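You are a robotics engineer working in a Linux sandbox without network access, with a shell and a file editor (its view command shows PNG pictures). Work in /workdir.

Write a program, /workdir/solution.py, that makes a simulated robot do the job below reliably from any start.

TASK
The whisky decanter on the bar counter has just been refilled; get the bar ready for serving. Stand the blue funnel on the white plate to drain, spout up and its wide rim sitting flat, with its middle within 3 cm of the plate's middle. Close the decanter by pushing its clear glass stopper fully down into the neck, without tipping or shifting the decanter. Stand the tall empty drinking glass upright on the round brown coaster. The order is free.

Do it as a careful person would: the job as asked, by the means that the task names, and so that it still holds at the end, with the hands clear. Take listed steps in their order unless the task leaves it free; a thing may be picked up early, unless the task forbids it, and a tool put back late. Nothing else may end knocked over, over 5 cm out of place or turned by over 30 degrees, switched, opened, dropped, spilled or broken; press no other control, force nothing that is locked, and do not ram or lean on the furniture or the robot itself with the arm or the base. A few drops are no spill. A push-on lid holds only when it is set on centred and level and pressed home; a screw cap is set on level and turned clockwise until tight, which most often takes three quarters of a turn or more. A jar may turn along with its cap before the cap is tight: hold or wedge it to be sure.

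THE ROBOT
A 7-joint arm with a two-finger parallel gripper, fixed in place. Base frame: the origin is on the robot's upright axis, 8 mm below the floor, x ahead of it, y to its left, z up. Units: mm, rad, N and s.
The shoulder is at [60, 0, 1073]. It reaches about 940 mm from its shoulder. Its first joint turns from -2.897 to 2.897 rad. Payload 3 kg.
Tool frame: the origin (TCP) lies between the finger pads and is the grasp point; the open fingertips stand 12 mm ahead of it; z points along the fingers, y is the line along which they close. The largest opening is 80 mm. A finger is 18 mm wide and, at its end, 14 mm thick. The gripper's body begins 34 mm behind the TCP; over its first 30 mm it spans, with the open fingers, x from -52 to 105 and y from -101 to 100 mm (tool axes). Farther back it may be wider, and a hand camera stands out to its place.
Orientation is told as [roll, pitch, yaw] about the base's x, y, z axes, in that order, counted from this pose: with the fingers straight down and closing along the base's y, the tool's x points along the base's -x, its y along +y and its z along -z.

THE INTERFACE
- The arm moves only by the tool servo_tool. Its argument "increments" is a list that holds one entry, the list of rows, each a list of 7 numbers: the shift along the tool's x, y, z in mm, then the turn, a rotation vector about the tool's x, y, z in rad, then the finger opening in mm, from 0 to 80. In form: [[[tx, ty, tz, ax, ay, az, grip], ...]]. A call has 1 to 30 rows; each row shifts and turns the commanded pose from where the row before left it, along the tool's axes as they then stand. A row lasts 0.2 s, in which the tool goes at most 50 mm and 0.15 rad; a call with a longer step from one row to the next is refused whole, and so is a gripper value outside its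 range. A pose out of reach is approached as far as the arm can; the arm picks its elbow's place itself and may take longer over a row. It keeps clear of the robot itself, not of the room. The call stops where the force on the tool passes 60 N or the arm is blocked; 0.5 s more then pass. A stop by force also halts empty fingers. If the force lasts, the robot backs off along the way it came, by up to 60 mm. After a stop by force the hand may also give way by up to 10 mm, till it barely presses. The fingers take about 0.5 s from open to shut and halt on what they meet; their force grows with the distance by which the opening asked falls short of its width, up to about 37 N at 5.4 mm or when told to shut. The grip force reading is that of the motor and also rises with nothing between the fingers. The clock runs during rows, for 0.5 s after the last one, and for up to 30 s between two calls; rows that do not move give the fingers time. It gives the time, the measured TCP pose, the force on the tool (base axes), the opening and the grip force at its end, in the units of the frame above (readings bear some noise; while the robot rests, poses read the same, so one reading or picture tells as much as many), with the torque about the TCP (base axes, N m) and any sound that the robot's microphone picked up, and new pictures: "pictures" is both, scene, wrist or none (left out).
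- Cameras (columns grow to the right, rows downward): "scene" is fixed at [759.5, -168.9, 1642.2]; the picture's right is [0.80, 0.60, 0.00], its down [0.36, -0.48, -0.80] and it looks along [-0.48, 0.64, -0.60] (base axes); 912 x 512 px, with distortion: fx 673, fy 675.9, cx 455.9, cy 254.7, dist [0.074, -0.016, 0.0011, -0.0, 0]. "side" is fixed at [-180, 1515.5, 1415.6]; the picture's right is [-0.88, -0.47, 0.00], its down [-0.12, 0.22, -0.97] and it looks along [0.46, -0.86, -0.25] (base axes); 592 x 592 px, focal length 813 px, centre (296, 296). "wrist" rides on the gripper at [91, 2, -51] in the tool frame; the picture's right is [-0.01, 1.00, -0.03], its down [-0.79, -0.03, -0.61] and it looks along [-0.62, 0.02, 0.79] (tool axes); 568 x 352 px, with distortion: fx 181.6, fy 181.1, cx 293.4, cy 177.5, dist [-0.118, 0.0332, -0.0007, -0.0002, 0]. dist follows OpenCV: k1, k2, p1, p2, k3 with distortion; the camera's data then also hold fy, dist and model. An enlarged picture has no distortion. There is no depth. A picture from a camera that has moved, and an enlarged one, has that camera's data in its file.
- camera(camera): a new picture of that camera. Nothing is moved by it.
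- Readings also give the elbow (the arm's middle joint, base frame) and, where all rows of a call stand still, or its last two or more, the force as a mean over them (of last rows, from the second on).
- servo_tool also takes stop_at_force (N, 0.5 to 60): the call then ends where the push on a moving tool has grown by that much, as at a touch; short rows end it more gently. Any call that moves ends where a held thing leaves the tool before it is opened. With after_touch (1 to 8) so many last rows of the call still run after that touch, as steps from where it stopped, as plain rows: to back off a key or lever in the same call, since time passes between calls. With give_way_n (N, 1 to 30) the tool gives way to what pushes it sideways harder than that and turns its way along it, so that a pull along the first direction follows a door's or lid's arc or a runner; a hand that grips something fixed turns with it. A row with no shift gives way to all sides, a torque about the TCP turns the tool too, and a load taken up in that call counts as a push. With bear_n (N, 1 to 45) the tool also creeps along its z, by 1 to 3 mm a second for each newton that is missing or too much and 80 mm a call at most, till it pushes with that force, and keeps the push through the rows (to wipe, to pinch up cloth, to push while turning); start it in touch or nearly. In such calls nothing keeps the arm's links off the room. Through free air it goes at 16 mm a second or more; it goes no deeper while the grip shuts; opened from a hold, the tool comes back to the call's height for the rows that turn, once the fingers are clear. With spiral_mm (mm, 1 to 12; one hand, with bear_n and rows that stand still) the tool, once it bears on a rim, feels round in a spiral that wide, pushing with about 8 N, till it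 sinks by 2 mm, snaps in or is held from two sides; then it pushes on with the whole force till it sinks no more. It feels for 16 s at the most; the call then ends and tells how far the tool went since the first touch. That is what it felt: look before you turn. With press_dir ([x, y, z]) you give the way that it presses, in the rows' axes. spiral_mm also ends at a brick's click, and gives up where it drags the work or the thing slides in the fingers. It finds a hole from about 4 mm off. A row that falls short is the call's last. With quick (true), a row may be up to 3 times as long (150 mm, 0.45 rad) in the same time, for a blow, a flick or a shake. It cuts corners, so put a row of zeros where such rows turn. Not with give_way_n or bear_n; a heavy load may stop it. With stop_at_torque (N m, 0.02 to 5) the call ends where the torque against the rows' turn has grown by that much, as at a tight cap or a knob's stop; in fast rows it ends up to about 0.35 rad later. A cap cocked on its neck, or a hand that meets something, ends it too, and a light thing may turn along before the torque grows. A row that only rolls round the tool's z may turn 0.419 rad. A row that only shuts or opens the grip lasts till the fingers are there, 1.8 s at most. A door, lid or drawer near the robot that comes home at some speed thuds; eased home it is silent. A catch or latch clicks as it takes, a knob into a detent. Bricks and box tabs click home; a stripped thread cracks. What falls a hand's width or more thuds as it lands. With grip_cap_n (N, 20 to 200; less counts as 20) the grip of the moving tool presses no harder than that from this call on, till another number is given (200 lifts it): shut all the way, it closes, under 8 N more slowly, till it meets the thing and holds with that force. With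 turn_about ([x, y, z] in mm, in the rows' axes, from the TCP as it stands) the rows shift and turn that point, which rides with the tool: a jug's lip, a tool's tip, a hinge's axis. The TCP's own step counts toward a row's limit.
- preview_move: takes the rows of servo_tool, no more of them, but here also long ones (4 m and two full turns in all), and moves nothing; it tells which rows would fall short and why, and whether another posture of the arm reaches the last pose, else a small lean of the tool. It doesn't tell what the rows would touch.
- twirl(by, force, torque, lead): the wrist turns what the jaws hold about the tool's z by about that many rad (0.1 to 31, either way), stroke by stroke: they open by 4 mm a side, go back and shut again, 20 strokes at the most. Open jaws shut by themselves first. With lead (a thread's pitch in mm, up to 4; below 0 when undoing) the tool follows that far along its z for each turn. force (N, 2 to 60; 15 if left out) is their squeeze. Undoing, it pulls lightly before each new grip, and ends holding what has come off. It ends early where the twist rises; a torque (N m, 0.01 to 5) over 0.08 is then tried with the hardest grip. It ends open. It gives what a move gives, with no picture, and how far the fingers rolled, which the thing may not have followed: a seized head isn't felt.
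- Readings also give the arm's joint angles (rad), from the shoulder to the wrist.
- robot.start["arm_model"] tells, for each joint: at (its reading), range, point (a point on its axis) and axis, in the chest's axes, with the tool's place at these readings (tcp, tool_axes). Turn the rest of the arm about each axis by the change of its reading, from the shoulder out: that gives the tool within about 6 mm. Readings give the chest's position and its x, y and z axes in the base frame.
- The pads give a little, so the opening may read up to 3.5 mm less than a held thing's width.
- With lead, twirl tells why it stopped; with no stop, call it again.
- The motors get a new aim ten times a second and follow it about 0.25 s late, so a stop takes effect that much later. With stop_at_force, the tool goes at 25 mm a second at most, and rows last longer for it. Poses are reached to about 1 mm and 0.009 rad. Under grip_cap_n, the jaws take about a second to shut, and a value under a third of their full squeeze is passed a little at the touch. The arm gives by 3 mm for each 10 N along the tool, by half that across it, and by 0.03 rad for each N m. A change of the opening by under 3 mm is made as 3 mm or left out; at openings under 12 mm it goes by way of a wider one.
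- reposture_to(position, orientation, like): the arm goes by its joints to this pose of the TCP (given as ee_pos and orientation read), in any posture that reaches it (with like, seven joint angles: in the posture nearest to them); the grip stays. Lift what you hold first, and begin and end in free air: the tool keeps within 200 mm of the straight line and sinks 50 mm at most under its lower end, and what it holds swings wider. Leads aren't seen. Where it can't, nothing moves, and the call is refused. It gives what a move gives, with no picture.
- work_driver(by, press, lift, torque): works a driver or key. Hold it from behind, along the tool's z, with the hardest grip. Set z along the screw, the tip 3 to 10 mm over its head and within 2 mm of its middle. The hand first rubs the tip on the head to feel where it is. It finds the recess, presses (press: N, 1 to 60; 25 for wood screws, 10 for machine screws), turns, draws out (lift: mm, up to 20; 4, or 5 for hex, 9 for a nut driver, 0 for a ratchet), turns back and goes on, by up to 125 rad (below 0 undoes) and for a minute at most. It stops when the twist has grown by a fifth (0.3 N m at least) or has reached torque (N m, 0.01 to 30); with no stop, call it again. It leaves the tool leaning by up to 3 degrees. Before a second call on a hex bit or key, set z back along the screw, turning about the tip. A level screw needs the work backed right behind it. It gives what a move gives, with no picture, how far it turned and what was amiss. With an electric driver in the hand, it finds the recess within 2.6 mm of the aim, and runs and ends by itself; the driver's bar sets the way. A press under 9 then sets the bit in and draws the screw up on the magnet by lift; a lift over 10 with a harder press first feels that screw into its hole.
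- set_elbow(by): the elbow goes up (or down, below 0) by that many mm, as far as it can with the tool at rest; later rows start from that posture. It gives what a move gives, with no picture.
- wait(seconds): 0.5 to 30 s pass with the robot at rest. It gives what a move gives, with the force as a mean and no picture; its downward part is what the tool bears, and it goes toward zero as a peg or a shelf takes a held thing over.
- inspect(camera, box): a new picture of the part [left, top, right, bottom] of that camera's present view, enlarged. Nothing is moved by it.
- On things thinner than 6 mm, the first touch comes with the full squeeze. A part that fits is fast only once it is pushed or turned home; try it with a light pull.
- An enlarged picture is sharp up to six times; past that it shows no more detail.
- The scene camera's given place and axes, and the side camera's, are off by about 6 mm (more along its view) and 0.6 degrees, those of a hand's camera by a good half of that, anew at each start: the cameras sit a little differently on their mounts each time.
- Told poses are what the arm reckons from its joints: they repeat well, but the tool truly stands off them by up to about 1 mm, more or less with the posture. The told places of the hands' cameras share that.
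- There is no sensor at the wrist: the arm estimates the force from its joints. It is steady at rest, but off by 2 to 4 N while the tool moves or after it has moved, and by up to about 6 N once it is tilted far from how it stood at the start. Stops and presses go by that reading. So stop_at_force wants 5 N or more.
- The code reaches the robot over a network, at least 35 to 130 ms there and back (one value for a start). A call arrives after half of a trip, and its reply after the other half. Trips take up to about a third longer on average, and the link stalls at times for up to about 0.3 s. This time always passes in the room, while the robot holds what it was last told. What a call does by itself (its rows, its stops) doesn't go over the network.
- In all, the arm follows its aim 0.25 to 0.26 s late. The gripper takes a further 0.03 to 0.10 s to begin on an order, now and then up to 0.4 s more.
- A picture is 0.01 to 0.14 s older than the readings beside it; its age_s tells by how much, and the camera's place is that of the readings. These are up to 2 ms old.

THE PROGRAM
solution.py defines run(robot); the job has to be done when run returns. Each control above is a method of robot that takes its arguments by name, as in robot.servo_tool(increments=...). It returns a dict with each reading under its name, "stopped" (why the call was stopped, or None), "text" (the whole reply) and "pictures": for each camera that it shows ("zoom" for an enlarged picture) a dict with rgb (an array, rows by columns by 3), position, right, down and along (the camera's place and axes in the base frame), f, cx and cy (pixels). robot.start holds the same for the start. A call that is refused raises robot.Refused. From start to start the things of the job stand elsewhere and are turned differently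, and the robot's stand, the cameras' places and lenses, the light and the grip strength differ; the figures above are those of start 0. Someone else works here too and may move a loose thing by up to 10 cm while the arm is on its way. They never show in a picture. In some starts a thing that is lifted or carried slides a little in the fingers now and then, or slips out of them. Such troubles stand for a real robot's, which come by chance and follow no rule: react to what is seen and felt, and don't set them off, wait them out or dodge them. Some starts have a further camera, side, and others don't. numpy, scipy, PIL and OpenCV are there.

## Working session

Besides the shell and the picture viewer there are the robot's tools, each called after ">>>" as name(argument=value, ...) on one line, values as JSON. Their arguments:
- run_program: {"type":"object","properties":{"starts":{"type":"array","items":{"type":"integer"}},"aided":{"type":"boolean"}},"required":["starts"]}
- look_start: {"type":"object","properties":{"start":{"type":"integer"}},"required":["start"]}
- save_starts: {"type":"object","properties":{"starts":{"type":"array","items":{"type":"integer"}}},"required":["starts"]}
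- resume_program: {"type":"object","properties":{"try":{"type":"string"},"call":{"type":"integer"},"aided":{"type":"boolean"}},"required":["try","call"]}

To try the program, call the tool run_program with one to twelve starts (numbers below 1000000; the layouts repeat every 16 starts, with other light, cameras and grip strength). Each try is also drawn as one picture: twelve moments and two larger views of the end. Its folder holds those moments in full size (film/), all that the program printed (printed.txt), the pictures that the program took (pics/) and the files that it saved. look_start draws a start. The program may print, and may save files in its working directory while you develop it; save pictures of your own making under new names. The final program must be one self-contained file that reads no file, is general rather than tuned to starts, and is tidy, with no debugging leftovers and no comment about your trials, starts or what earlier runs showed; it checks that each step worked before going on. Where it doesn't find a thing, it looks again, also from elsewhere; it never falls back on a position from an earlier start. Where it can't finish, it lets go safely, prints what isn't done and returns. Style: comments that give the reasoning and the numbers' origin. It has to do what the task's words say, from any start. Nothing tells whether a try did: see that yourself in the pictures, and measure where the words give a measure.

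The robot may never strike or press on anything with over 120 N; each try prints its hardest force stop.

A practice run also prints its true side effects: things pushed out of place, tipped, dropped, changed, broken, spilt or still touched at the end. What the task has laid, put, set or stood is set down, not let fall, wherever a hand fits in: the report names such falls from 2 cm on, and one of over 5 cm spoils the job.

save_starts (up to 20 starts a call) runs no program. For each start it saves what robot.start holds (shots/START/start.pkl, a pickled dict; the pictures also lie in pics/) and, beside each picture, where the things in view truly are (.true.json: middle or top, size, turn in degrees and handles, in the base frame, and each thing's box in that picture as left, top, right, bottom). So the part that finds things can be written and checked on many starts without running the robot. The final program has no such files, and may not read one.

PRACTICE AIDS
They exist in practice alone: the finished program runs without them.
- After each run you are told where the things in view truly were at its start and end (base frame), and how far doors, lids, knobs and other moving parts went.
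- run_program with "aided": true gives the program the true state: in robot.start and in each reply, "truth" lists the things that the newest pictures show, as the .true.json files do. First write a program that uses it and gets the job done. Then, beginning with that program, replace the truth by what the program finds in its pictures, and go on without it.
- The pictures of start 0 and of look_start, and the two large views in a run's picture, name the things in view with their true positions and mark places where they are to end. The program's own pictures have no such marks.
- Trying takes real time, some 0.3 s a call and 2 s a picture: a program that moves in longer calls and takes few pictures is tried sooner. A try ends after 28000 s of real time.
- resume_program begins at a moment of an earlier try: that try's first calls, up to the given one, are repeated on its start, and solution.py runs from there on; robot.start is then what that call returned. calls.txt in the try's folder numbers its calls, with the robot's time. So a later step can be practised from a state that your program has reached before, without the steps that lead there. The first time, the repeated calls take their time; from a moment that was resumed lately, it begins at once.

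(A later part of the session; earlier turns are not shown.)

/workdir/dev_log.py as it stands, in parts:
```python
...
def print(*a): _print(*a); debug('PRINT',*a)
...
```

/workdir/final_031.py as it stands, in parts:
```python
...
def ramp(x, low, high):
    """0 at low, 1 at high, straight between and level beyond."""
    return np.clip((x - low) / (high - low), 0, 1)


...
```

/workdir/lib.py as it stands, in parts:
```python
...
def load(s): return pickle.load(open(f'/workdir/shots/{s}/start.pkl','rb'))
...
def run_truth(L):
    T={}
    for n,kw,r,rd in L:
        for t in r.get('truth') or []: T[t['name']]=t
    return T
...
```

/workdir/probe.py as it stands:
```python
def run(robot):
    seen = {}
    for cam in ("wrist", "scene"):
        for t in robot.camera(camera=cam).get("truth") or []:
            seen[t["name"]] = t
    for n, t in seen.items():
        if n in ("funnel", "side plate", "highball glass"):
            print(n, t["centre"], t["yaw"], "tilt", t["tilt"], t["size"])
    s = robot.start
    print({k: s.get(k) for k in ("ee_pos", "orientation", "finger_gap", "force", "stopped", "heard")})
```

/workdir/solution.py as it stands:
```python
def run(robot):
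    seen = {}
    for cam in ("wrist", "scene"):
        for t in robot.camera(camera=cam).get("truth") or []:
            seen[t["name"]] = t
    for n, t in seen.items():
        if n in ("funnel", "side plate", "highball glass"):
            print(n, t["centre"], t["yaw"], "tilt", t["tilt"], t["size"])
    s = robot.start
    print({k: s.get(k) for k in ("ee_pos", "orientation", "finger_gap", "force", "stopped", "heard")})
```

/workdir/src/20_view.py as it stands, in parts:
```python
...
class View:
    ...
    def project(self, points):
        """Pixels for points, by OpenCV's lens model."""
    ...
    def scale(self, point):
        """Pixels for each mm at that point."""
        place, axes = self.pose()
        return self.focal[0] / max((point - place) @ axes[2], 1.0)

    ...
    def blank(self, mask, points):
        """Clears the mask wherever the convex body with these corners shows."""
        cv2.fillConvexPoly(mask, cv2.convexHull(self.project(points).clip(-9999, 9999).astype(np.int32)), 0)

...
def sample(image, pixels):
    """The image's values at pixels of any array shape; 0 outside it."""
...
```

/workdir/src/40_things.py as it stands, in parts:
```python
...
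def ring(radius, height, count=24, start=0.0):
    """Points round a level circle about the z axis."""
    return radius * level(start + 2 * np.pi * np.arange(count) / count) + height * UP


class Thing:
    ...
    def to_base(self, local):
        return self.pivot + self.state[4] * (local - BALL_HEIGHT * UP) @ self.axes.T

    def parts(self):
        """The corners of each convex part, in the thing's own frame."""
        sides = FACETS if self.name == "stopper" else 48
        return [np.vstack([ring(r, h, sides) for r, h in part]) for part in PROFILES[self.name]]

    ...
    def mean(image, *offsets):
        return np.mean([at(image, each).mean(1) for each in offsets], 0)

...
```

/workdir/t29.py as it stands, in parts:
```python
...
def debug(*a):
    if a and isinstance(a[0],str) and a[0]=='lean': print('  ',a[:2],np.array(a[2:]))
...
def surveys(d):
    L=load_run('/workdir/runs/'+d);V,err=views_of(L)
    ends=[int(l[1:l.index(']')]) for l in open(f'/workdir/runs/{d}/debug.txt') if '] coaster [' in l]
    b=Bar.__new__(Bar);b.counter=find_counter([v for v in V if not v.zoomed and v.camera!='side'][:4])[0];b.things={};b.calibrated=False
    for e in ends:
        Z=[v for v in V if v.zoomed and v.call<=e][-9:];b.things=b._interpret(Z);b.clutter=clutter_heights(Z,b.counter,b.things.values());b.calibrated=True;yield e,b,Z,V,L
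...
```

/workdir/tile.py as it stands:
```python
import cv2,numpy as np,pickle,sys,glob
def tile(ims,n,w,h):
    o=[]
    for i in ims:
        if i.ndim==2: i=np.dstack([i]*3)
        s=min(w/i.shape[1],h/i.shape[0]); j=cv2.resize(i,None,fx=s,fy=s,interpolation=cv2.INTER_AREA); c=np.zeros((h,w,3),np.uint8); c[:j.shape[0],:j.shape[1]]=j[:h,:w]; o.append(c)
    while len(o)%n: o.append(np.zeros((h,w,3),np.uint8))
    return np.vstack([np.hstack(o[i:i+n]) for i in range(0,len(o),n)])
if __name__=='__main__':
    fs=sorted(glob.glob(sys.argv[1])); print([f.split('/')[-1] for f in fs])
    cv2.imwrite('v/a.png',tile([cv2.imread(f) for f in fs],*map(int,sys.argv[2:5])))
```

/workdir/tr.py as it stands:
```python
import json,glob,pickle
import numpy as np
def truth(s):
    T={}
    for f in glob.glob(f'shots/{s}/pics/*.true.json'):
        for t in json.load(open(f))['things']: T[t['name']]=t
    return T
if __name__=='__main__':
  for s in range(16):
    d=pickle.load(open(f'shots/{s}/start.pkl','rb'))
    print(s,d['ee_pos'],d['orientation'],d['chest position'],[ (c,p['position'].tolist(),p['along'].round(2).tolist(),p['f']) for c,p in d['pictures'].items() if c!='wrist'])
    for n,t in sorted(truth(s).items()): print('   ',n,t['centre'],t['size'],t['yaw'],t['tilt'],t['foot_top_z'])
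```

>>> resume_program(try="035_start228", call=52, aided=true)

```text
start 228: the program ran to its end; ended at 99 s after 2 calls; force stops 0; side effects: coaster was pushed out of place; cold can was pushed out of place; funnel is still touched; coaster hangs over the edge; picture: runs/036_start228/film.png
truly, at the start (base frame, mm): funnel middle [341.0, 499.0, 973.0], turned -25.0 degrees; side plate middle [172.0, 657.0, 921.0], turned -24.0 degrees; crystal decanter middle [450.0, 246.0, 1014.0], turned -34.0 degrees; highball glass middle [446.0, 611.0, 983.0], turned -48.0 degrees; coaster middle [314.0, 882.0, 914.0], turned -92.0 degrees; whisky tumbler middle [357.0, 728.0, 1448.0], turned -34.0 degrees; whisky tumbler middle [440.0, 650.0, 1448.0], turned -49.0 degrees; whisky tumbler middle [275.0, 810.0, 1448.0], turned -51.0 degrees
truly, at the end (base frame, mm): funnel middle [172.0, 659.0, 1018.0], turned -6.0 degrees; side plate middle [172.0, 657.0, 921.0], turned -24.0 degrees; crystal decanter middle [450.0, 246.0, 1014.0], turned -34.0 degrees; highball glass middle [319.0, 870.0, 987.0], turned -30.0 degrees; coaster middle [286.0, 930.0, 914.0], turned -78.0 degrees; drink can middle [369.0, 912.0, 972.0], turned -31.0 degrees; left bar cabinet drawer middle [361.0, 547.0, 769.0], slid to 0.0 (shut 0.0, open 408.0); whisky tumbler middle [275.0, 810.0, 1448.0], turned -51.0 degrees; decanter stopper middle [517.0, 439.0, 949.0], turned -44.0 degrees; whisky tumbler middle [357.0, 728.0, 1448.0], turned -34.0 degrees
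truly, parts that move: left bar cabinet drawer slides from 0 (shut) to 408 (open) mm: 0 at the start, 0 to 0 on the way, 0 at the end
funnel [172.0, 659.0, 1017.0] -6.0 tilt 0 [135.0, 115.0, 125.0]
side plate [172.0, 657.0, 921.0] -24.0 tilt 0 [200.0, 197.0, 20.0]
highball glass [319.0, 870.0, 987.0] -30.0 tilt 13 [66.0, 63.0, 145.0]
{'ee_pos': [161.4, 659.4, 1052.5], 'orientation': [-0.004, 0.599, -1.735], 'finger_gap': 17.2, 'force': [0.9, 1.2, -0.6], 'stopped': None, 'heard': None}
```

>>> resume_program(try="035_start228", call=59, aided=true)

```text
start 228: the program ran to its end; ended at 114 s after 2 calls; force stops 0; side effects: coaster was pushed out of place; cold can was pushed out of place; coaster hangs over the edge; picture: runs/037_start228/film.png
truly, at the start (base frame, mm): funnel middle [341.0, 499.0, 973.0], turned -25.0 degrees; side plate middle [172.0, 657.0, 921.0], turned -24.0 degrees; crystal decanter middle [450.0, 246.0, 1014.0], turned -34.0 degrees; highball glass middle [446.0, 611.0, 983.0], turned -48.0 degrees; coaster middle [314.0, 882.0, 914.0], turned -92.0 degrees; whisky tumbler middle [357.0, 728.0, 1448.0], turned -34.0 degrees; whisky tumbler middle [440.0, 650.0, 1448.0], turned -49.0 degrees; whisky tumbler middle [275.0, 810.0, 1448.0], turned -51.0 degrees
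truly, at the end (base frame, mm): funnel middle [172.0, 658.0, 979.0], turned -6.0 degrees; side plate middle [172.0, 657.0, 921.0], turned -24.0 degrees; crystal decanter middle [450.0, 246.0, 1014.0], turned -34.0 degrees; highball glass middle [319.0, 870.0, 987.0], turned -30.0 degrees; coaster middle [286.0, 930.0, 914.0], turned -78.0 degrees; drink can middle [369.0, 912.0, 972.0], turned -31.0 degrees; left bar cabinet drawer middle [361.0, 547.0, 769.0], slid to 0.0 (shut 0.0, open 408.0); whisky tumbler middle [275.0, 810.0, 1448.0], turned -51.0 degrees; whisky tumbler middle [357.0, 728.0, 1448.0], turned -34.0 degrees; decanter stopper middle [517.0, 439.0, 949.0], turned -44.0 degrees
truly, parts that move: left bar cabinet drawer slides from 0 (shut) to 408 (open) mm: 0 at the start, 0 to 0 on the way, 0 at the end
funnel [172.0, 658.0, 979.0] -6.0 tilt 0 [135.0, 115.0, 125.0]
side plate [172.0, 657.0, 921.0] -24.0 tilt 0 [200.0, 197.0, 20.0]
highball glass [319.0, 870.0, 987.0] -30.0 tilt 13 [66.0, 63.0, 145.0]
{'ee_pos': [160.6, 658.6, 1075.2], 'orientation': [-0.002, 0.6, -1.735], 'finger_gap': 79.5, 'force': [0.6, 2.2, -0.7], 'stopped': None, 'heard': None}
```

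>>> resume_program(try="035_start228", call=125, aided=true)

```text
start 228: the program ran to its end; ended at 241 s after 2 calls; force stops 0; side effects: coaster was pushed out of place; cold can was pushed out of place; funnel is still touched; coaster hangs over the edge; picture: runs/038_start228/film.png
truly, at the start (base frame, mm): funnel middle [341.0, 499.0, 973.0], turned -25.0 degrees; side plate middle [172.0, 657.0, 921.0], turned -24.0 degrees; crystal decanter middle [450.0, 246.0, 1014.0], turned -34.0 degrees; highball glass middle [446.0, 611.0, 983.0], turned -48.0 degrees; coaster middle [314.0, 882.0, 914.0], turned -92.0 degrees; whisky tumbler middle [357.0, 728.0, 1448.0], turned -34.0 degrees; whisky tumbler middle [440.0, 650.0, 1448.0], turned -49.0 degrees; whisky tumbler middle [275.0, 810.0, 1448.0], turned -51.0 degrees
truly, at the end (base frame, mm): funnel middle [186.0, 648.0, 1019.0], turned -7.0 degrees; side plate middle [172.0, 657.0, 921.0], turned -24.0 degrees; crystal decanter middle [450.0, 246.0, 1014.0], turned -34.0 degrees; highball glass middle [319.0, 870.0, 987.0], turned -30.0 degrees; coaster middle [286.0, 930.0, 914.0], turned -78.0 degrees; drink can middle [369.0, 912.0, 972.0], turned -31.0 degrees; left bar cabinet drawer middle [361.0, 547.0, 769.0], slid to 0.0 (shut 0.0, open 408.0); whisky tumbler middle [275.0, 810.0, 1448.0], turned -51.0 degrees; whisky tumbler middle [357.0, 728.0, 1448.0], turned -34.0 degrees
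truly, parts that move: left bar cabinet drawer slides from 0 (shut) to 408 (open) mm: 0 at the start, 0 to 0 on the way, 0 at the end
funnel [186.0, 648.0, 1019.0] -7.0 tilt 1 [135.0, 115.0, 125.0]
side plate [172.0, 657.0, 921.0] -24.0 tilt 0 [200.0, 197.0, 20.0]
highball glass [319.0, 870.0, 987.0] -30.0 tilt 13 [66.0, 63.0, 145.0]
{'ee_pos': [175.2, 649.7, 1053.7], 'orientation': [0.0, 0.597, -1.74], 'finger_gap': 17.2, 'force': [0.2, 0.7, 0.2], 'stopped': None, 'heard': None}
```

>>> resume_program(try="035_start228", call=130, aided=true)

```text
start 228: the program ran to its end; ended at 255 s after 2 calls; force stops 0; side effects: coaster was pushed out of place; cold can was pushed out of place; coaster hangs over the edge; picture: runs/039_start228/film.png
truly, at the start (base frame, mm): funnel middle [341.0, 499.0, 973.0], turned -25.0 degrees; side plate middle [172.0, 657.0, 921.0], turned -24.0 degrees; crystal decanter middle [450.0, 246.0, 1014.0], turned -34.0 degrees; highball glass middle [446.0, 611.0, 983.0], turned -48.0 degrees; coaster middle [314.0, 882.0, 914.0], turned -92.0 degrees; whisky tumbler middle [357.0, 728.0, 1448.0], turned -34.0 degrees; whisky tumbler middle [440.0, 650.0, 1448.0], turned -49.0 degrees; whisky tumbler middle [275.0, 810.0, 1448.0], turned -51.0 degrees
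truly, at the end (base frame, mm): funnel middle [185.0, 649.0, 983.0], turned -7.0 degrees; side plate middle [176.0, 656.0, 921.0], turned -23.0 degrees; crystal decanter middle [450.0, 246.0, 1014.0], turned -34.0 degrees; highball glass middle [319.0, 870.0, 987.0], turned -30.0 degrees; coaster middle [286.0, 930.0, 914.0], turned -78.0 degrees; drink can middle [369.0, 912.0, 972.0], turned -31.0 degrees; left bar cabinet drawer middle [361.0, 547.0, 769.0], slid to 0.0 (shut 0.0, open 408.0); whisky tumbler middle [275.0, 810.0, 1448.0], turned -51.0 degrees; whisky tumbler middle [357.0, 728.0, 1448.0], turned -34.0 degrees; whisky tumbler middle [440.0, 650.0, 1448.0], turned -49.0 degrees
truly, parts that move: left bar cabinet drawer slides from 0 (shut) to 408 (open) mm: 0 at the start, 0 to 0 on the way, 0 at the end
funnel [185.0, 649.0, 983.0] -7.0 tilt 3 [135.0, 115.0, 125.0]
side plate [176.0, 656.0, 921.0] -23.0 tilt 0 [200.0, 197.0, 20.0]
highball glass [319.0, 870.0, 987.0] -30.0 tilt 13 [66.0, 63.0, 145.0]
{'ee_pos': [175.1, 649.2, 1078.9], 'orientation': [0.0, 0.602, -1.74], 'finger_gap': 79.9, 'force': [0.4, 0.7, -0.3], 'stopped': None, 'heard': None}
```

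View /workdir/runs/037_start228/film.png

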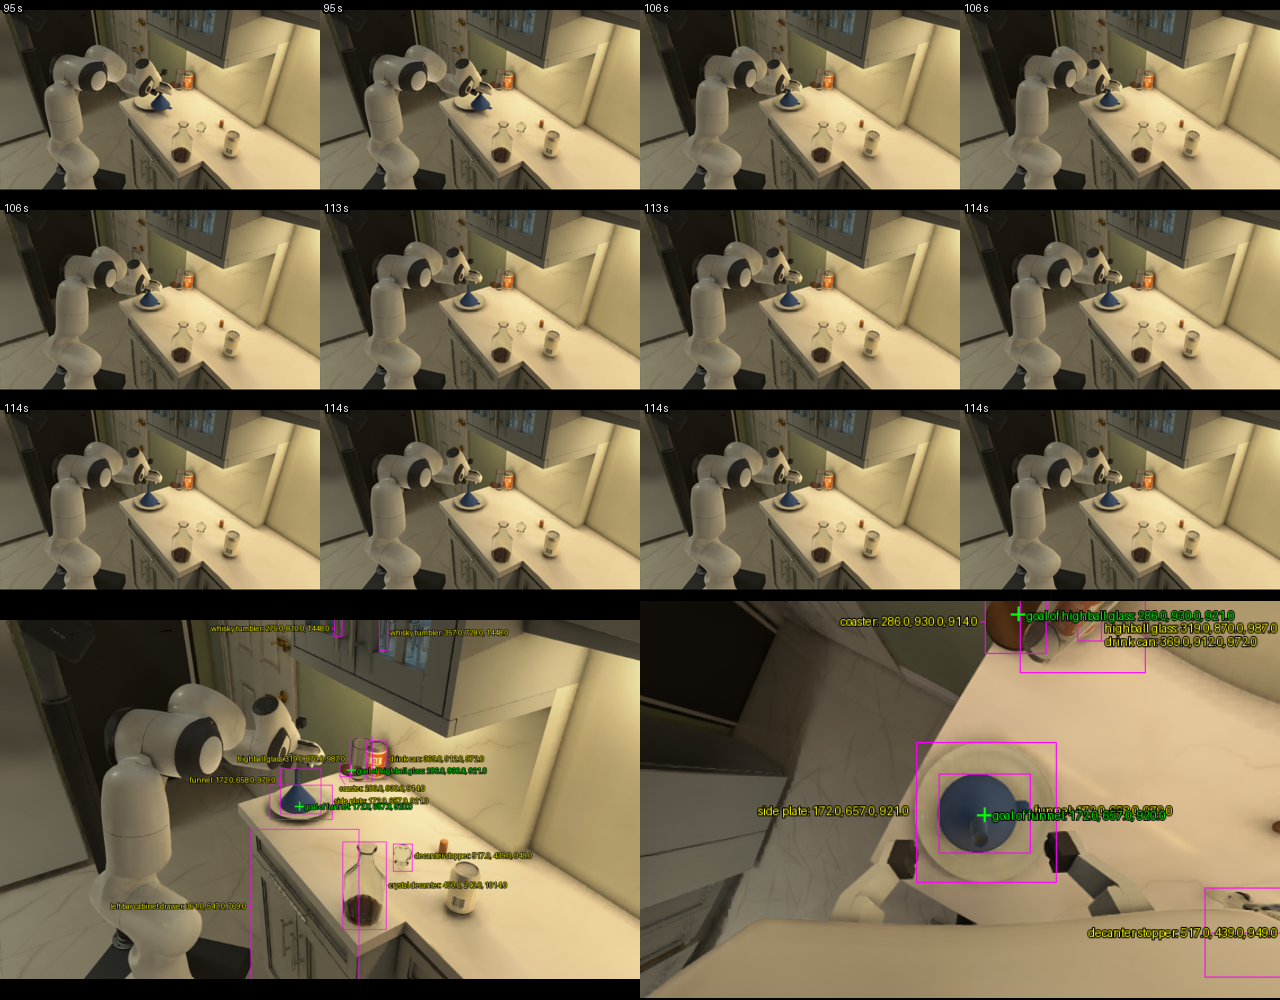

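```bash
cd /workdir && sh build.sh && cat dev_log.py && cat src/20_view.py src/45_clutter.py
```

```text
1795 solution.py


import pickle as _pickle, time as _time
_L=None;_out=[]
def debug(*a):
    _out.append('[%d] '%(len(_L.log)-1)+' '.join(('%.2f'%x if isinstance(x,float) else str(x)) for x in a).replace('array','').replace('np.float64','').replace('np.float32',''))
def debug_things(C,th):
    N={'funnel':'funnel','plate':'side plate','decanter':'crystal decanter','glass':'highball glass','coaster':'coaster','stopper':'decanter stopper'}
    T={t['name']:t for n,kw,r in _L.log for t in r.get('truth') or []};o=[]
    for n,t in th.items():
        if N[n] in T: o.append(n[:2]+' %.1f'%np.linalg.norm((t.foot+(n=='funnel')*10*level(t.state[3])-T[N[n]]['centre'])[:2]))
    if o: debug('ERR dz %.1f'%(C.height-T['side plate']['foot_top_z'][0]),*o)
_print=print
def print(*a): _print(*a); debug('PRINT',*a)
class _Logged:
    def __init__(s,robot):
        s._r=robot; s.Refused=robot.Refused; s.start=robot.start; s.log=[]
        if 'scene' not in (s.start.get('pictures') or {}): s.start=dict(robot.wait(seconds=0.5),pictures={c:robot.camera(camera=c)['pictures'][c] for c in('scene','wrist','side')})
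        s._add('start',{},s.start)
    def _add(s,name,kw,r):
        r=dict(r); r['pictures']={c:{k:v for k,v in p.items() if k!='rgb'} for c,p in (r.get('pictures') or {}).items()}
        s.log.append((name,kw,r))
    def __getattr__(s,name):
        f=getattr(s._r,name)
        def call(**kw):
            try: r=f(**kw)
            except s.Refused as e: debug('REFUSED',name,str(e)[:60],np.array(kw.get('like',0))); raise
            s._add(name,kw,r)
            if r.get('stopped') or r.get('heard'): debug('  !',str(r.get('stopped'))[:50],'| heard:',r.get('heard'))
            return r
        return call
_run=run
def run(robot):
    global _L
    _L=_Logged(robot); t=_time.process_time(); _out.clear()
    np.set_printoptions(precision=1,suppress=True,linewidth=200)
    try: _run(_L)
    finally:
        _pickle.dump(_L.log,open('log.pkl','wb')); debug('cpu',round(_time.process_time()-t)); open('debug.txt','w').write('\n'.join(_out)+'\n')
# ---------------------------------------------------------------- pictures

class View:
    """A picture with its camera.  `error` is shared by all views of a camera:
    how far it truly sits from its told place (shift and turn, in its own axes)."""

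    def __init__(self, camera, picture, reading, error):
        self.camera, self.error = camera, error
        self.told_place = np.array(picture["position"], float)
        self.told_axes = Rotation.from_matrix(
            [picture["right"], picture["down"], picture["along"]]).as_matrix()
        self.focal = np.array([picture["f"], picture.get("fy", picture["f"])])
        # The told centre counts from the picture's corner, not its first pixel.
        self.centre = np.array([picture["cx"], picture["cy"]]) - 0.5
        self.dist = np.array(picture.get("dist", np.zeros(5)), float)
        self.rgb = np.asarray(picture["rgb"])
        self.size = np.array(self.rgb.shape[1::-1])
        # Logarithms make contrasts independent of exposure and colour cast.
        self.log = np.log(cv2.GaussianBlur(self.rgb.astype(np.float32), (0, 0), 0.6) + 12)
        self.grey = self.log.mean(2)
        self.open = self._unhidden(reading)

    def pose(self):
        return (self.told_place + self.error[:3] @ self.told_axes,
                turn(self.error[3:]) @ self.told_axes)

    @property
    def place(self):
        return self.told_place + self.error[:3] @ self.told_axes

    def project(self, points):
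        """Pixels for points, by OpenCV's lens model."""
        place, axes = self.pose()
        p = (points - place) @ axes.T
        depth = np.maximum(p[..., 2], 1.0)
        x, y = p[..., 0] / depth, p[..., 1] / depth
        k1, k2, p1, p2, k3 = self.dist
        r = np.minimum(x * x + y * y, 6.0)      # the polynomial is void far outside
        gain = 1 + r * (k1 + r * (k2 + r * k3)) + 2 * np.clip(p1 * y + p2 * x, -0.1, 0.1)
        return np.stack([x * gain + p2 * r, y * gain + p1 * r], -1) * self.focal + self.centre

    def rays(self, pixels):
        """The directions in which these pixels look."""
        matrix = np.array([[self.focal[0], 0, self.centre[0]],
                           [0, self.focal[1], self.centre[1]], [0, 0, 1]])
        flat = cv2.undistortPointsIter(pixels.reshape(-1, 1, 2).astype(float), matrix, self.dist,
                                       None, None, (cv2.TERM_CRITERIA_COUNT, 20, 0))[:, 0]
        return (np.c_[flat, np.ones(len(flat))] @ self.pose()[1]).reshape(pixels.shape[:-1] + (3,))

    def scale(self, point):
        """Pixels for each mm at that point."""
        place, axes = self.pose()
        return self.focal[0] / max((point - place) @ axes[2], 1.0)

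    def sees(self, pixels):
        return sample(self.open, pixels) > 0.99

    def blank(self, mask, points):
        """Clears the mask wherever the convex body with these corners shows."""
        cv2.fillConvexPoly(mask, cv2.convexHull(self.project(points).clip(-9999, 9999).astype(np.int32)), 0)

    def _unhidden(self, reading):
        """1 where the robot itself is not in the picture."""
        mask = np.ones(self.grey.shape, np.float32)
        tcp, axes = np.array(reading["ee_pos"]), axes_of(reading["orientation"])
        half = reading["finger_gap"] / 2
        for side in (-1, 1):
            finger = [(x, side * (half + y), z) for x in (-12, 12)
                      for y, z in ((-2, 15), (17, 15), (-2, -40), (32, -40))]
            self.blank(mask, tcp + np.array(finger) @ axes.T)
        if self.camera == "wrist":
            edge = self.project(tcp + np.linspace((20, -130, -31), (20, 130, -31), 12) @ axes.T)
            cv2.fillPoly(mask, [np.vstack([edge, edge[::-1] * (1, 0) + (0, 9999)]).astype(np.int32)], 0)
        else:
            for middle, radius in zip(*arm_balls(reading["joint angles"])):
                if self.scale(middle) * radius < self.focal[0]:
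                    cv2.circle(mask, self.project(middle).astype(int),
                               int(1.2 * radius * self.scale(middle)), 0, -1)
        return mask


def sample(image, pixels):
    """The image's values at pixels of any array shape; 0 outside it."""
    flat = np.clip(pixels, -9, 9999).astype(np.float32).reshape(-1, 2)
    grid = np.vstack([flat, np.zeros((-len(flat) % 512 or 512, 2), np.float32)])
    values = cv2.remap(image, grid.reshape(-1, 512, 2), None, cv2.INTER_LINEAR)
    return values.reshape((-1,) + image.shape[2:])[:len(flat)].reshape(
        pixels.shape[:-1] + image.shape[2:])


# ---------------------------------------------------------------- all else on the top

CELL = 8.0
MAP_US, MAP_VS = np.arange(-120, 1000, CELL), np.arange(-120, FAR_WALL, CELL)
MAP_WS = np.arange(0, CABINET_UNDERSIDE, CELL)
SHADOW = 22.0       # how far the contact shadows of things and walls spread


def votes(view, counter, things):
    """Two maps: where this view shows an unknown thing, and where bare furniture.
    It has no say where it shows a known thing, or a shadow that is to be expected."""
    say, lit = view.open * view.backed, np.ones_like(view.open)
    for thing in things:
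        for corners in thing.parts():
            view.blank(say, thing.to_base(corners))
        view.blank(say, thing.to_base(ring(thing.radius + SHADOW, -thing.state[2])))
    for u in range(0, 1400, 40):
        v = WALL if u < CABINET_WIDTH else FAR_WALL
        view.blank(lit, counter.to_base([(u + du, v - dv, w) for du in (-8, 48)
                                         for dv, w in ((SHADOW, 0), (0, SHADOW))]))
    strength = contrast(cv2.GaussianBlur(view.tint, (0, 0), 0.8))
    busy = ramp(strength - 0.35 * (1 - lit), 0.06, 0.13) * (say > 0.5)
    # Closing gaps of a bottle neck's width fills in clear and pale parts.
    width = int(26 * view.scale(counter.to_base([350, 300, 100]))) | 1
    busy = cv2.morphologyEx(busy, cv2.MORPH_CLOSE, disc(min(width, 61)))
    return np.dstack([busy * say, (1 - busy) * say * (0.3 + 0.7 * lit)]).astype(np.float32)


def clutter_heights(views, counter, things):
    """How high unknown things stand over each cell of the top.  A spot is taken
    if hardly any view shows bare furniture through it."""
    cells = mesh(MAP_US, MAP_VS)
    u, v = cells[..., 0], cells[..., 1]
    free = ((u > 0) & (v > np.where(u < BAY_WIDTH, 0, STEP))
            & (v < np.where(u < CABINET_WIDTH, WALL, FAR_WALL) - 15))
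    room = np.full(free.shape, np.inf)
    for thing in things:
        room = np.minimum(room, apart(cells, counter.to_local(thing.foot)) - thing.radius)
    free &= room > 0
    spots = counter.to_base(cells[free][:, None] + np.outer(MAP_WS[:42], UP))
    taken, bare = np.moveaxis(sum(sample(votes(view, counter, things), view.project(spots))
                                  for view in views), -1, 0)
    # Things stand on the top, so a bare foot counts heavily against a column;
    # it ends where the evidence, summed from below, peaks.
    evidence = np.clip((taken - 3 * bare - 1) / (taken + bare + 1), -1, 1)
    evidence[:, 1] -= 2 + 5 * np.maximum(bare[:, :2].mean(1) - 0.5, 0)
    evidence[:, 0] = 0
    heights = np.zeros(free.shape)
    heights[free] = MAP_WS[evidence.cumsum(1).argmax(1)]
    heights = ndimage.grey_opening(heights, 2)
    # A speck that lies wholly in a known thing's shadow has no foot that any view bears out.
    heights *= ndimage.binary_propagation((heights > 0) & (room > SHADOW + CELL), mask=heights > 0)
    # A clear neck may go unseen, so allow for one over the middle of whatever
    # is as slim and as tall as a bottle's body.
    inward = CELL * ndimage.distance_transform_edt(heights > 90)
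    widest = ndimage.maximum_filter(inward, 9)
    neck = (inward > np.maximum(widest - CELL, 2 * CELL)) & (widest < 45)
    return np.where(neck, np.maximum(heights, ndimage.median_filter(heights, 5) + 70), heights)
```

>>> run_program(starts=[228,225], aided=true)

```text
start 228: the program ran to its end; ended at 564 s after 312 calls; force stops 0; side effects: none; picture: runs/040_start228/film.png
truly, at the start (base frame, mm): funnel middle [341.0, 499.0, 973.0], turned -25.0 degrees; side plate middle [172.0, 657.0, 921.0], turned -24.0 degrees; crystal decanter middle [450.0, 246.0, 1014.0], turned -34.0 degrees; highball glass middle [446.0, 611.0, 983.0], turned -48.0 degrees; coaster middle [314.0, 882.0, 914.0], turned -92.0 degrees
truly, at the end (base frame, mm): funnel middle [187.0, 657.0, 979.0], turned -3.0 degrees; side plate middle [188.0, 654.0, 921.0], turned -24.0 degrees; crystal decanter middle [450.0, 247.0, 1014.0], turned -34.0 degrees; highball glass middle [314.0, 885.0, 990.0], turned -66.0 degrees; coaster middle [314.0, 882.0, 914.0], turned -92.0 degrees; decanter stopper middle [450.0, 247.0, 1134.0], turned 22.0 degrees
truly, parts that move: left bar cabinet drawer slides from 0 (shut) to 408 (open) mm: 0 at the start, 0 to 0 on the way, 0 at the end
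Not done: the funnel is not in its place at the plate.

start 225: the program ran to its end; ended at 516 s after 267 calls; force stops 0; side effects: none; picture: runs/040_start225/film.png
truly, at the start (base frame, mm): funnel middle [386.0, 506.0, 968.0], turned 76.0 degrees; side plate middle [130.0, 543.0, 915.0], turned -27.0 degrees; crystal decanter middle [541.0, 448.0, 1009.0], turned 42.0 degrees; highball glass middle [272.0, 745.0, 978.0], turned 170.0 degrees; coaster middle [114.0, 755.0, 909.0], turned -28.0 degrees; bitters bottle middle [338.0, 641.0, 970.0], turned -10.0 degrees; decanter stopper middle [480.0, 646.0, 943.0], turned -3.0 degrees
truly, at the end (base frame, mm): funnel middle [130.0, 544.0, 974.0], turned 92.0 degrees; side plate middle [130.0, 543.0, 915.0], turned -27.0 degrees; crystal decanter middle [541.0, 448.0, 1009.0], turned 42.0 degrees; highball glass middle [113.0, 752.0, 985.0], turned -179.0 degrees; coaster middle [114.0, 755.0, 909.0], turned -28.0 degrees; decanter stopper middle [541.0, 448.0, 1128.0], turned 51.0 degrees; bitters bottle middle [338.0, 641.0, 970.0], turned -10.0 degrees
truly, parts that move: left bar cabinet drawer slides from 0 (shut) to 408 (open) mm: 52.2 at the start, 52.2 to 52.2 on the way, 52.2 at the end
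Looking again, because the stopper slipped out of the fingers.
Looking again, because the stopper slipped out of the fingers.
The bar is ready.
```

```bash
cd /workdir && cp final_031.py solution.py && grep "ERR" runs/040_start228/debug.txt; grep -h "ERR" runs/0[23]*/debug.txt | awk '{for(i=1;i<=NF;i++) if($i=="pl") print $(i+1)}' | sort -n | awk '{a[NR]=$1}END{print NR, a[int(NR/2)], a[int(NR*.9)], a[NR-5],a[NR-4],a[NR-3],a[NR-2],a[NR-1],a[NR]}'; ls runs/*/log.pkl | wc -l; cat t43.py; grep -n "debug" src/70_bar.py
```

```text
[25] ERR dz -1.9 co 3.4 pl 2.0 fu 1.5 gl 2.3 de 1.9 st 1.7
[118] ERR dz -1.9 co 3.2 pl 2.1 fu 20.0 gl 2.6 de 1.2 st 1.2
[154] ERR dz -1.9 co 3.3 pl 2.5 fu 3.9 gl 2.9 de 1.2 st 1.2
[194] ERR dz -1.9 co 3.3 pl 2.5 fu 19.5 gl 3.2 de 1.1 st 1.1
[230] ERR dz -1.9 co 3.0 pl 2.2 fu 20.1 gl 2.7 de 1.2 st 1.1
[270] ERR dz -1.9 co 3.1 pl 1.8 fu 2.8 gl 3.0 de 1.0 st 1.1
[311] ERR dz -1.9 co 3.0 pl 2.0 fu 19.0 gl 2.8 de 1.0 st 1.0
159 1.0 1.9 2.0 2.0 2.0 2.1 2.1 2.2
144
from t29 import *
for d in sys.argv[1:]:
  for e,b,Z,V,L in surveys(d):
    o=[]
    for n in ('glass','funnel','stopper'):
        t=b.things[n];sp=b.space(t);g=choose_grip(t,seat_of(n,b),sp);o.append('%s tilt %.2f gap %.0f/%.0f'%(n,g.tilt,g.best_taking(sp)[1],g.best_placing(seat_of(n,b),sp)[1]))
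        t.state[:3]+=seat_of(n,b)-t.foot
    g=choose_grip(t,seat_of(n,b),sp);print(d,*o,type(g).__name__,'%.2f %.0f'%(g.tilt,g.best_taking(sp)[1]),sep=' | ');break
120:                debug(name, counter.to_local(thing.foot).round(), *[float(t.score) for t in finds])
139:                debug("lean", thing.name, thing.state[2], *thing.state[4:])
142:        debug_things(counter, things)
151:        debug("close", thing.name, float(score), shift)
167:        debug("wide", thing.name, float(found.score), found.foot - before)
```

```bash
cd /workdir && cat t29.py && cat > t50.py <<'EOF'
from t29 import *
d=sys.argv[1];k=int(sys.argv[2])
for i,(e,b,Z,V,L) in enumerate(surveys(d)):
    if i<k: continue
    f=b.things['funnel'];W=[v for v in Z if v.camera=='wrist'];T=run_truth(L[:W[-1].call+1])['funnel']
    print(np.degrees(f.state[3]),T['yaw']);ims=[]
    f.state[3]=0
    for v in W:
        px=v.project(f.to_base(ring(67,3,72)));print(''.join('#' if x>.5 else '.' for x in sample(v.blue,px)))
        c=px.mean(0);r=np.ptp(px,axis=0).max()*.9;s=300/(2*r)
        M=np.array([[s,0,150-s*c[0]],[0,s,150-s*c[1]]]);im=cv2.warpAffine(v.rgb[...,::-1].copy(),M,(300,300))
        for j,p in enumerate(px): cv2.circle(im,(p*s+M[:,2]).astype(int),1+2*(j==0),(0,255,255),-1)
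        ims.append(im)
    cv2.imwrite('v/a.png',tile(ims,4,300,300));break
EOF
python3 t50.py 040_start228 1
```

```text
"""re-interpret all surveys of a run offline"""
from lib import *
def debug(*a):
    if a and isinstance(a[0],str) and a[0]=='lean': print('  ',a[:2],np.array(a[2:]))
def debug_things(*a):pass
import lib;lib.debug=debug;lib.debug_things=debug_things
def surveys(d):
    L=load_run('/workdir/runs/'+d);V,err=views_of(L)
    ends=[int(l[1:l.index(']')]) for l in open(f'/workdir/runs/{d}/debug.txt') if '] coaster [' in l]
    b=Bar.__new__(Bar);b.counter=find_counter([v for v in V if not v.zoomed and v.camera!='side'][:4])[0];b.things={};b.calibrated=False
    for e in ends:
        Z=[v for v in V if v.zoomed and v.call<=e][-9:];b.things=b._interpret(Z);b.clutter=clutter_heights(Z,b.counter,b.things.values());b.calibrated=True;yield e,b,Z,V,L
def draw(v,t,z=1):
    im=v.rgb[...,::-1].copy();im=cv2.resize(im,None,fx=z,fy=z,interpolation=cv2.INTER_CUBIC);P=(v.project(t.to_base(t.outline(v)[0]))+.5)*z-.5
    for p in P[::2]: cv2.circle(im,p.round().astype(int),1,(0,255,0),-1)
    c=((v.project(t.to_base([0,0,t.height/2]))+.5)*z).astype(int);r=int(110*z*v.scale(t.foot));im=cv2.copyMakeBorder(im,r,r,r,r,0)
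    return im[max(c[1],0):c[1]+2*r,max(c[0],0):c[0]+2*r]
if __name__=='__main__':
  for e,b,Z,V,L in surveys(sys.argv[1]):
    t=b.things[sys.argv[2]];print(e,t.state)
    if e==int(sys.argv[3]):
        nx=[v for v in V if v.call>e][0];print(best_shift(t,nx,mesh(*[np.arange(-10, 10.1, 0.5)] * 2).reshape(-1, 3)))
        cv2.imwrite('v/a.png',tile([draw(v,t,3) for v in Z[::2]]+[draw(nx,t)],3,300,300))
119.99999999999999 -5.0
..................############..........................................
................##########.............................................#
.............##.......................................................##
...##...................................................................
.......................................................................#
.......................#####..........................................##
......................########........................................##
```

View /workdir/v/a.png

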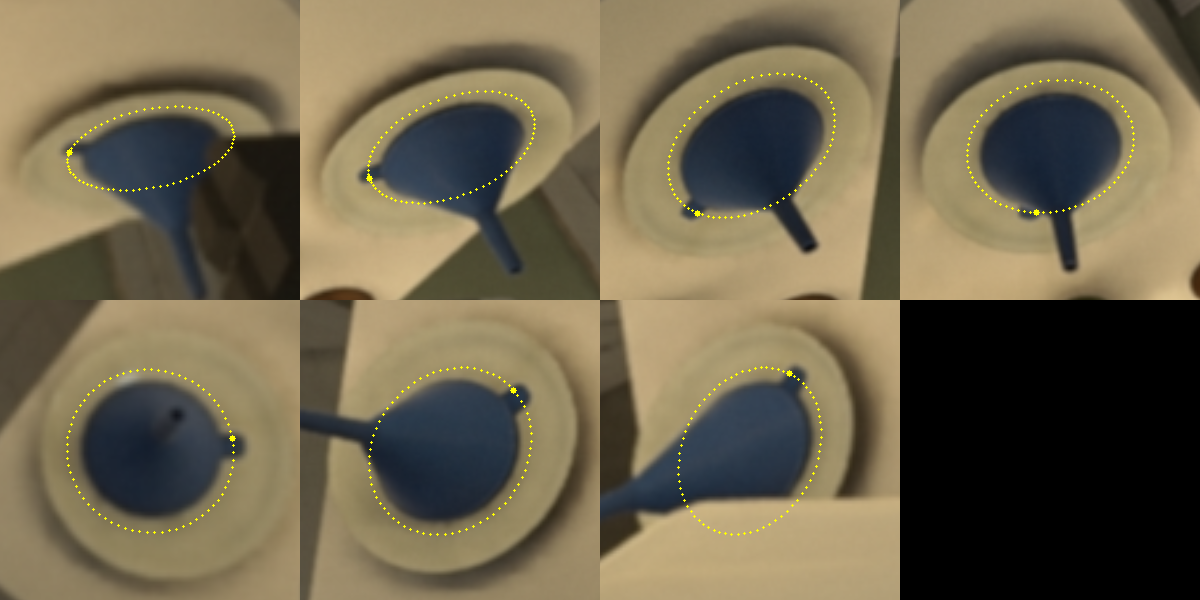

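```bash
cd /workdir && nproc && cat > t51.py <<'EOF'
import os;os.environ['OMP_NUM_THREADS']=os.environ['OPENBLAS_NUM_THREADS']='1'
from t29 import *
import multiprocessing as mp
cv2.setNumThreads(1)
def one(d):
    out=[]
    try:
        if 'ERR' not in open(f'runs/{d}/debug.txt').read(): return out
        for e,b,Z,V,L in surveys(d):
            if 'funnel' not in b.things: continue
            f=b.things['funnel'];W=[v for v in Z if v.camera=='wrist'];T=run_truth(L[:W[-1].call+1])['funnel']
            old=f.state[3];f.state[3]=0;R=[]
            for v in W:
                m=v.open.copy()
                for c in f.parts(): v.blank(m,f.to_base(c))
                px=v.project(f.to_base(ring(67,3,72)))
                R.append((sample(v.tint,px),sample(m,px),v.scale(f.foot),sample(v.blue,px)))
            f.state[3]=old
            out.append((d,e,old,T['yaw'],R))
    except Exception as x: print(d,repr(x)[:80])
    return out
if __name__=='__main__':
    ds=[p.split('/')[1] for p in sorted(glob.glob('runs/*/debug.txt'))][-70:]
    with mp.Pool(min(os.cpu_count(),8)) as p: R=sum(p.map(one,ds,1),[])
    pickle.dump(R,open('tabs.pkl','wb'));print(len(R))
EOF
time timeout 570 python3 t51.py 2>&1 | tail -12
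```

```text
2
real	9m30.051s
user	0m0.356s
sys	0m0.063s
```

```bash
cd /workdir && pkill -f t51.py; python3 - <<'EOF'
s=open('t51.py').read()
s=s[:s.index("if __name__")]+'''if __name__=='__main__':
    ds=[p.split('/')[1] for p in sorted(glob.glob('runs/*/debug.txt'))][::-1][int(sys.argv[1])::2]
    os.makedirs('tabs',exist_ok=True)
    for d in ds:
        R=one(d)
        if R: pickle.dump(R,open(f'tabs/{d}.pkl','wb'))
'''
open('t51.py','w').write(s)
EOF
(nohup python3 t51.py 0 >t51a.log 2>&1 &); (nohup python3 t51.py 1 >t51b.log 2>&1 &); sleep 120; ls tabs; grep -v "^\[[0-9]*\] \(coaster\|plate\|funnel\|glass\|decanter\|stopper\) " runs/040_start225/debug.txt | cut -c1-150 | head -40; sed -n 1,60p src/30_counter.py
```

```text
024_start117.pkl
024_start72.pkl
028_start104.pkl
028_start111.pkl
028_start114.pkl
028_start115.pkl
028_start72.pkl
028_start85.pkl
030_start201.pkl
030_start206.pkl
040_start225.pkl
040_start228.pkl
[25] ERR dz 0.9 co 0.6 pl 0.9 fu 0.6 gl 0.4 de 0.9 st 0.9
[25] head glass 0.80 -3.14 29.90 0.08 Grip -1.60
[29] close glass 0.90 [1.  1.5 0. ]
[33] gap 64.70 [0.4 2.5 2.8]
[34] head glass 0.80 -3.14 39.92 0.00
[36] close coaster 0.52 [0.5 0.5 0. ]
[38]   ! stopped in row 24: the force on the tool changed b | heard: None
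[39]   ! stopped in row 4: the force on the tool changed by | heard: None
[39] touch [-0.4 -1.5  0.3] 64.70
[42] head funnel 0.50 -3.14 49.71 -0.08 Grip -1.60
[45] close funnel 0.08 [-5.5 10.   0. ]
[48] wide funnel 0.78 [-91.2 -18.2   0. ]
[49] close funnel 0.87 [-4.5  0.   0. ]
[49] head funnel 0.50 -3.14 78.38 0.00 Grip -1.60
[52] close funnel 0.87 [0.5 0.  0. ]
[56] gap 16.50 [0.3 2.2 1.4]
[57] head funnel 0.50 -3.14 79.39 0.00
[60] close plate 0.67 [0. 0. 0.]
[62]   ! stopped in row 30: the force on the tool changed b | heard: None
[63]   ! stopped in row 4: the force on the tool changed by | heard: None
[63] touch [ 0.7 -8.9  0.1] 16.20
[66] head stopper 0.05 0 30.03 -0.16 Grip -1.60
[70] close stopper 0.62 [-1.  -0.5  0. ]
[74] gap 47.90 [1.4 0.8 2.4]
[75]   ! stopped in row 9: the held thing left the tool; th | heard: None
[75] PRINT Looking again, because the stopper slipped out of the fingers.
[99] ERR dz 0.9 co 0.6 pl 0.6 fu 1.0 gl 0.2 de 0.9 st 0.4
[99] head stopper 0.05 0 29.97 -0.16 Grip -1.60
[103] close stopper 0.62 [-1.  -0.5  0. ]
[107] gap 47.90 [0.9 0.6 1.4]
[108]   ! stopped in row 10: the held thing left the tool; t | heard: None
[108] PRINT Looking again, because the stopper slipped out of the fingers.
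[132] ERR dz 0.9 co 0.5 pl 0.6 fu 1.0 gl 0.2 de 0.9 st 12.1
[153] lay [1.8 1.5] 171.57
[153] head stopper -0.30 0 31.65 1.30 Turnover 0.00
[156] close stopper 0.61 [ 0.5 -2.   0. ]
[160] gap 46.80 [1.9 2.  4. ]
[165]   ! stopped in row 20: the force on the tool changed b | heard: None
[166]   ! stopped in row 4: the force on the tool changed by | heard: None
[166] touch [ 0.4 -0.2  1.3] 46.80
# ---------------------------------------------------------------- the counter

# The furniture's measures, triangulated from the cameras.  The top juts out
# over BAY_WIDTH from its left corner and runs on to the right STEP further back.
# The wall steps back too, at the right end of the cabinet that hangs over the bay.
BAY_WIDTH, STEP, WALL, FAR_WALL = 670.0, 132.0, 530.0, 595.0
CABINET_WIDTH, CABINET_FRONT, CABINET_UNDERSIDE = 640.0, 198.0, 435.0
USUAL_HEIGHT = 915.0       # a kitchen top; only the first guess for measuring it

# Stretches of the top's outline: from, to, and the direction into the top.
COUNTER_EDGES = [((0, 0), (BAY_WIDTH, 0), (0, 1)), ((0, 0), (0, WALL), (1, 0)),
                 ((BAY_WIDTH, 0), (BAY_WIDTH, STEP), (-1, 0)),
                 ((BAY_WIDTH, STEP), (BAY_WIDTH + 500, STEP), (0, 1))]


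class Counter:
    """The counter's frame: x, y, z of the top's front left corner, and its turn."""

    def __init__(self, state):
        self.state = np.array(state, float)

    @property
    def height(self):
        return self.state[2]

    def to_base(self, uvw):
        return self.state[:3] + np.asarray(uvw, float) @ about(2, self.state[3]).T

    def to_local(self, points):
        return (points - self.state[:3]) @ about(2, self.state[3])


def mesh(us, vs, w=0.0):
    """A grid of points, indexed [u, v]."""
    u, v = np.meshgrid(us, vs, indexing="ij")
    return np.stack([u, v, np.full(u.shape, w)], -1).astype(float)


def find_counter(views):
    """Lay the pictures onto the top's plane and try the outline at every turn
    and shift: the top is lighter than whatever lies beyond its edges.
    Gives the counter and the share of its outline that was seen."""
    cell, n = 8.0, 180
    line = cell * np.arange(-n, n + 1)
    plane = mesh(line + SHOULDER[0], line, USUAL_HEIGHT)
    slope, seen = np.zeros(plane.shape[:2] + (2,), np.float32), 0
    for view in views:
        pixels = view.project(plane)
        valid = ndimage.binary_erosion(view.sees(pixels), iterations=4)
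        if valid.any():
            grey = ndimage.median_filter(sample(view.grey, pixels), 5)
            light = ramp(ndimage.maximum_filter(grey, 7) - np.percentile(grey[valid], 90), -0.7, -0.35)
            g = np.stack(np.gradient(ndimage.gaussian_filter(grey, 1.5)), -1)
            slope += g * (valid * light / (np.linalg.norm(g, axis=-1) + 0.04))[..., None]
            seen = seen + valid
    slope /= np.sqrt(np.maximum(seen, 1))[..., None]

    # The work is within reach, so the shoulder stands before the bay.
    us, vs = n + np.arange(-125, 30), n + np.arange(15, 90)
    best = (-np.inf, None)
```

```bash
cd /workdir && cp probe.py solution.py
```

```text
(no output)
```

>>> resume_program(try="035_start225", call=34, aided=true)

```text
start 225: the program ran to its end; ended at 51 s after 2 calls; force stops 0; side effects: tall glass tipped; tall glass was dropped, not set down; picture: runs/041_start225/film.png
truly, at the start (base frame, mm): funnel middle [386.0, 506.0, 968.0], turned 76.0 degrees; side plate middle [130.0, 543.0, 915.0], turned -27.0 degrees; crystal decanter middle [541.0, 448.0, 1009.0], turned 42.0 degrees; highball glass middle [272.0, 745.0, 978.0], turned 170.0 degrees; coaster middle [114.0, 755.0, 909.0], turned -28.0 degrees; decanter stopper middle [480.0, 646.0, 943.0], turned -3.0 degrees
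truly, at the end (base frame, mm): funnel middle [386.0, 506.0, 968.0], turned 76.0 degrees; side plate middle [130.0, 543.0, 915.0], turned -27.0 degrees; crystal decanter middle [541.0, 448.0, 1009.0], turned 42.0 degrees; highball glass middle [270.0, 842.0, 936.0], turned -151.0 degrees; coaster middle [114.0, 755.0, 909.0], turned -28.0 degrees; decanter stopper middle [480.0, 646.0, 943.0], turned -3.0 degrees; drink can middle [484.0, 851.0, 966.0], turned 27.0 degrees; wine cork middle [543.0, 803.0, 927.0], turned -3.0 degrees; left bar cabinet drawer middle [289.0, 574.0, 764.0], slid to 52.2 (shut 0.0, open 408.0)
truly, parts that move: left bar cabinet drawer slides from 0 (shut) to 408 (open) mm: 52.2 at the start, 52.2 to 52.2 on the way, 52.2 at the end
funnel [386.0, 506.0, 968.0] 76.0 tilt 0 [135.0, 115.0, 125.0]
side plate [130.0, 543.0, 915.0] -27.0 tilt 0 [200.0, 197.0, 20.0]
highball glass [273.0, 843.0, 935.0] -151.0 tilt 89 [66.0, 63.0, 145.0]
{'ee_pos': [271.2, 739.5, 1065.5], 'orientation': [-0.001, 0.796, -1.765], 'finger_gap': 0.0, 'force': [0.5, 2.2, 1.3], 'stopped': 'stopped in row 9: the held thing left the tool; the commanded pose is now the measured one', 'heard': None}
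```

```bash
cd /workdir && cp final_031.py solution.py; ls tabs | wc -l; cat > t52.py <<'EOF'
from lib import *
R=sum((pickle.load(open(f,'rb')) for f in sorted(glob.glob('tabs/*.pkl'))),[])
def new(Rv,mode):
    tint=np.array([r[0] for r in Rv]);seen=np.array([r[1] for r in Rv])>.99;sc=np.array([r[2] for r in Rv])[:,None]
    b=ramp(tint[...,2]-tint[...,0],0.15,0.6)
    w=seen*np.minimum(sc,3)**mode
    a=ndimage.gaussian_filter1d((b*w).sum(0)/(w.sum(0)+w.max()),1.5,mode='wrap')
    k=a.argmax();far=abs((np.arange(72)-k+36)%72-36)>6
    return k*5.,a[k],a[far].max()
def err(a,t): return abs((a-t+180)%360-180)
print(len(R),'old bad',[(r[0],r[1]) for r in R if err(np.degrees(r[2]),r[3])>15])
for mode in (0,1):
    X=np.array([(err(new(r[4],mode)[0],r[3]),*new(r[4],mode)[1:]) for r in R])
    print(mode,np.sort(X[:,0])[-5:],'peak min',np.sort(X[:,1])[:4],'ratio',np.sort(X[:,2]/X[:,1])[-5:],[R[i][:2] for i in np.flatnonzero(X[:,0]>15)])
EOF
python3 t52.py; cat t51?.log | tail -5
```

```text
45
182 old bad [('040_start228', 118), ('040_start228', 194), ('040_start228', 230), ('040_start228', 311)]
0 [2. 3. 3. 3. 3.] peak min [0.37 0.38 0.38 0.39] ratio [0.26 0.27 0.27 0.27 0.29] []
1 [2. 3. 3. 3. 3.] peak min [0.38 0.38 0.38 0.39] ratio [0.23 0.26 0.27 0.28 0.29] []
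```

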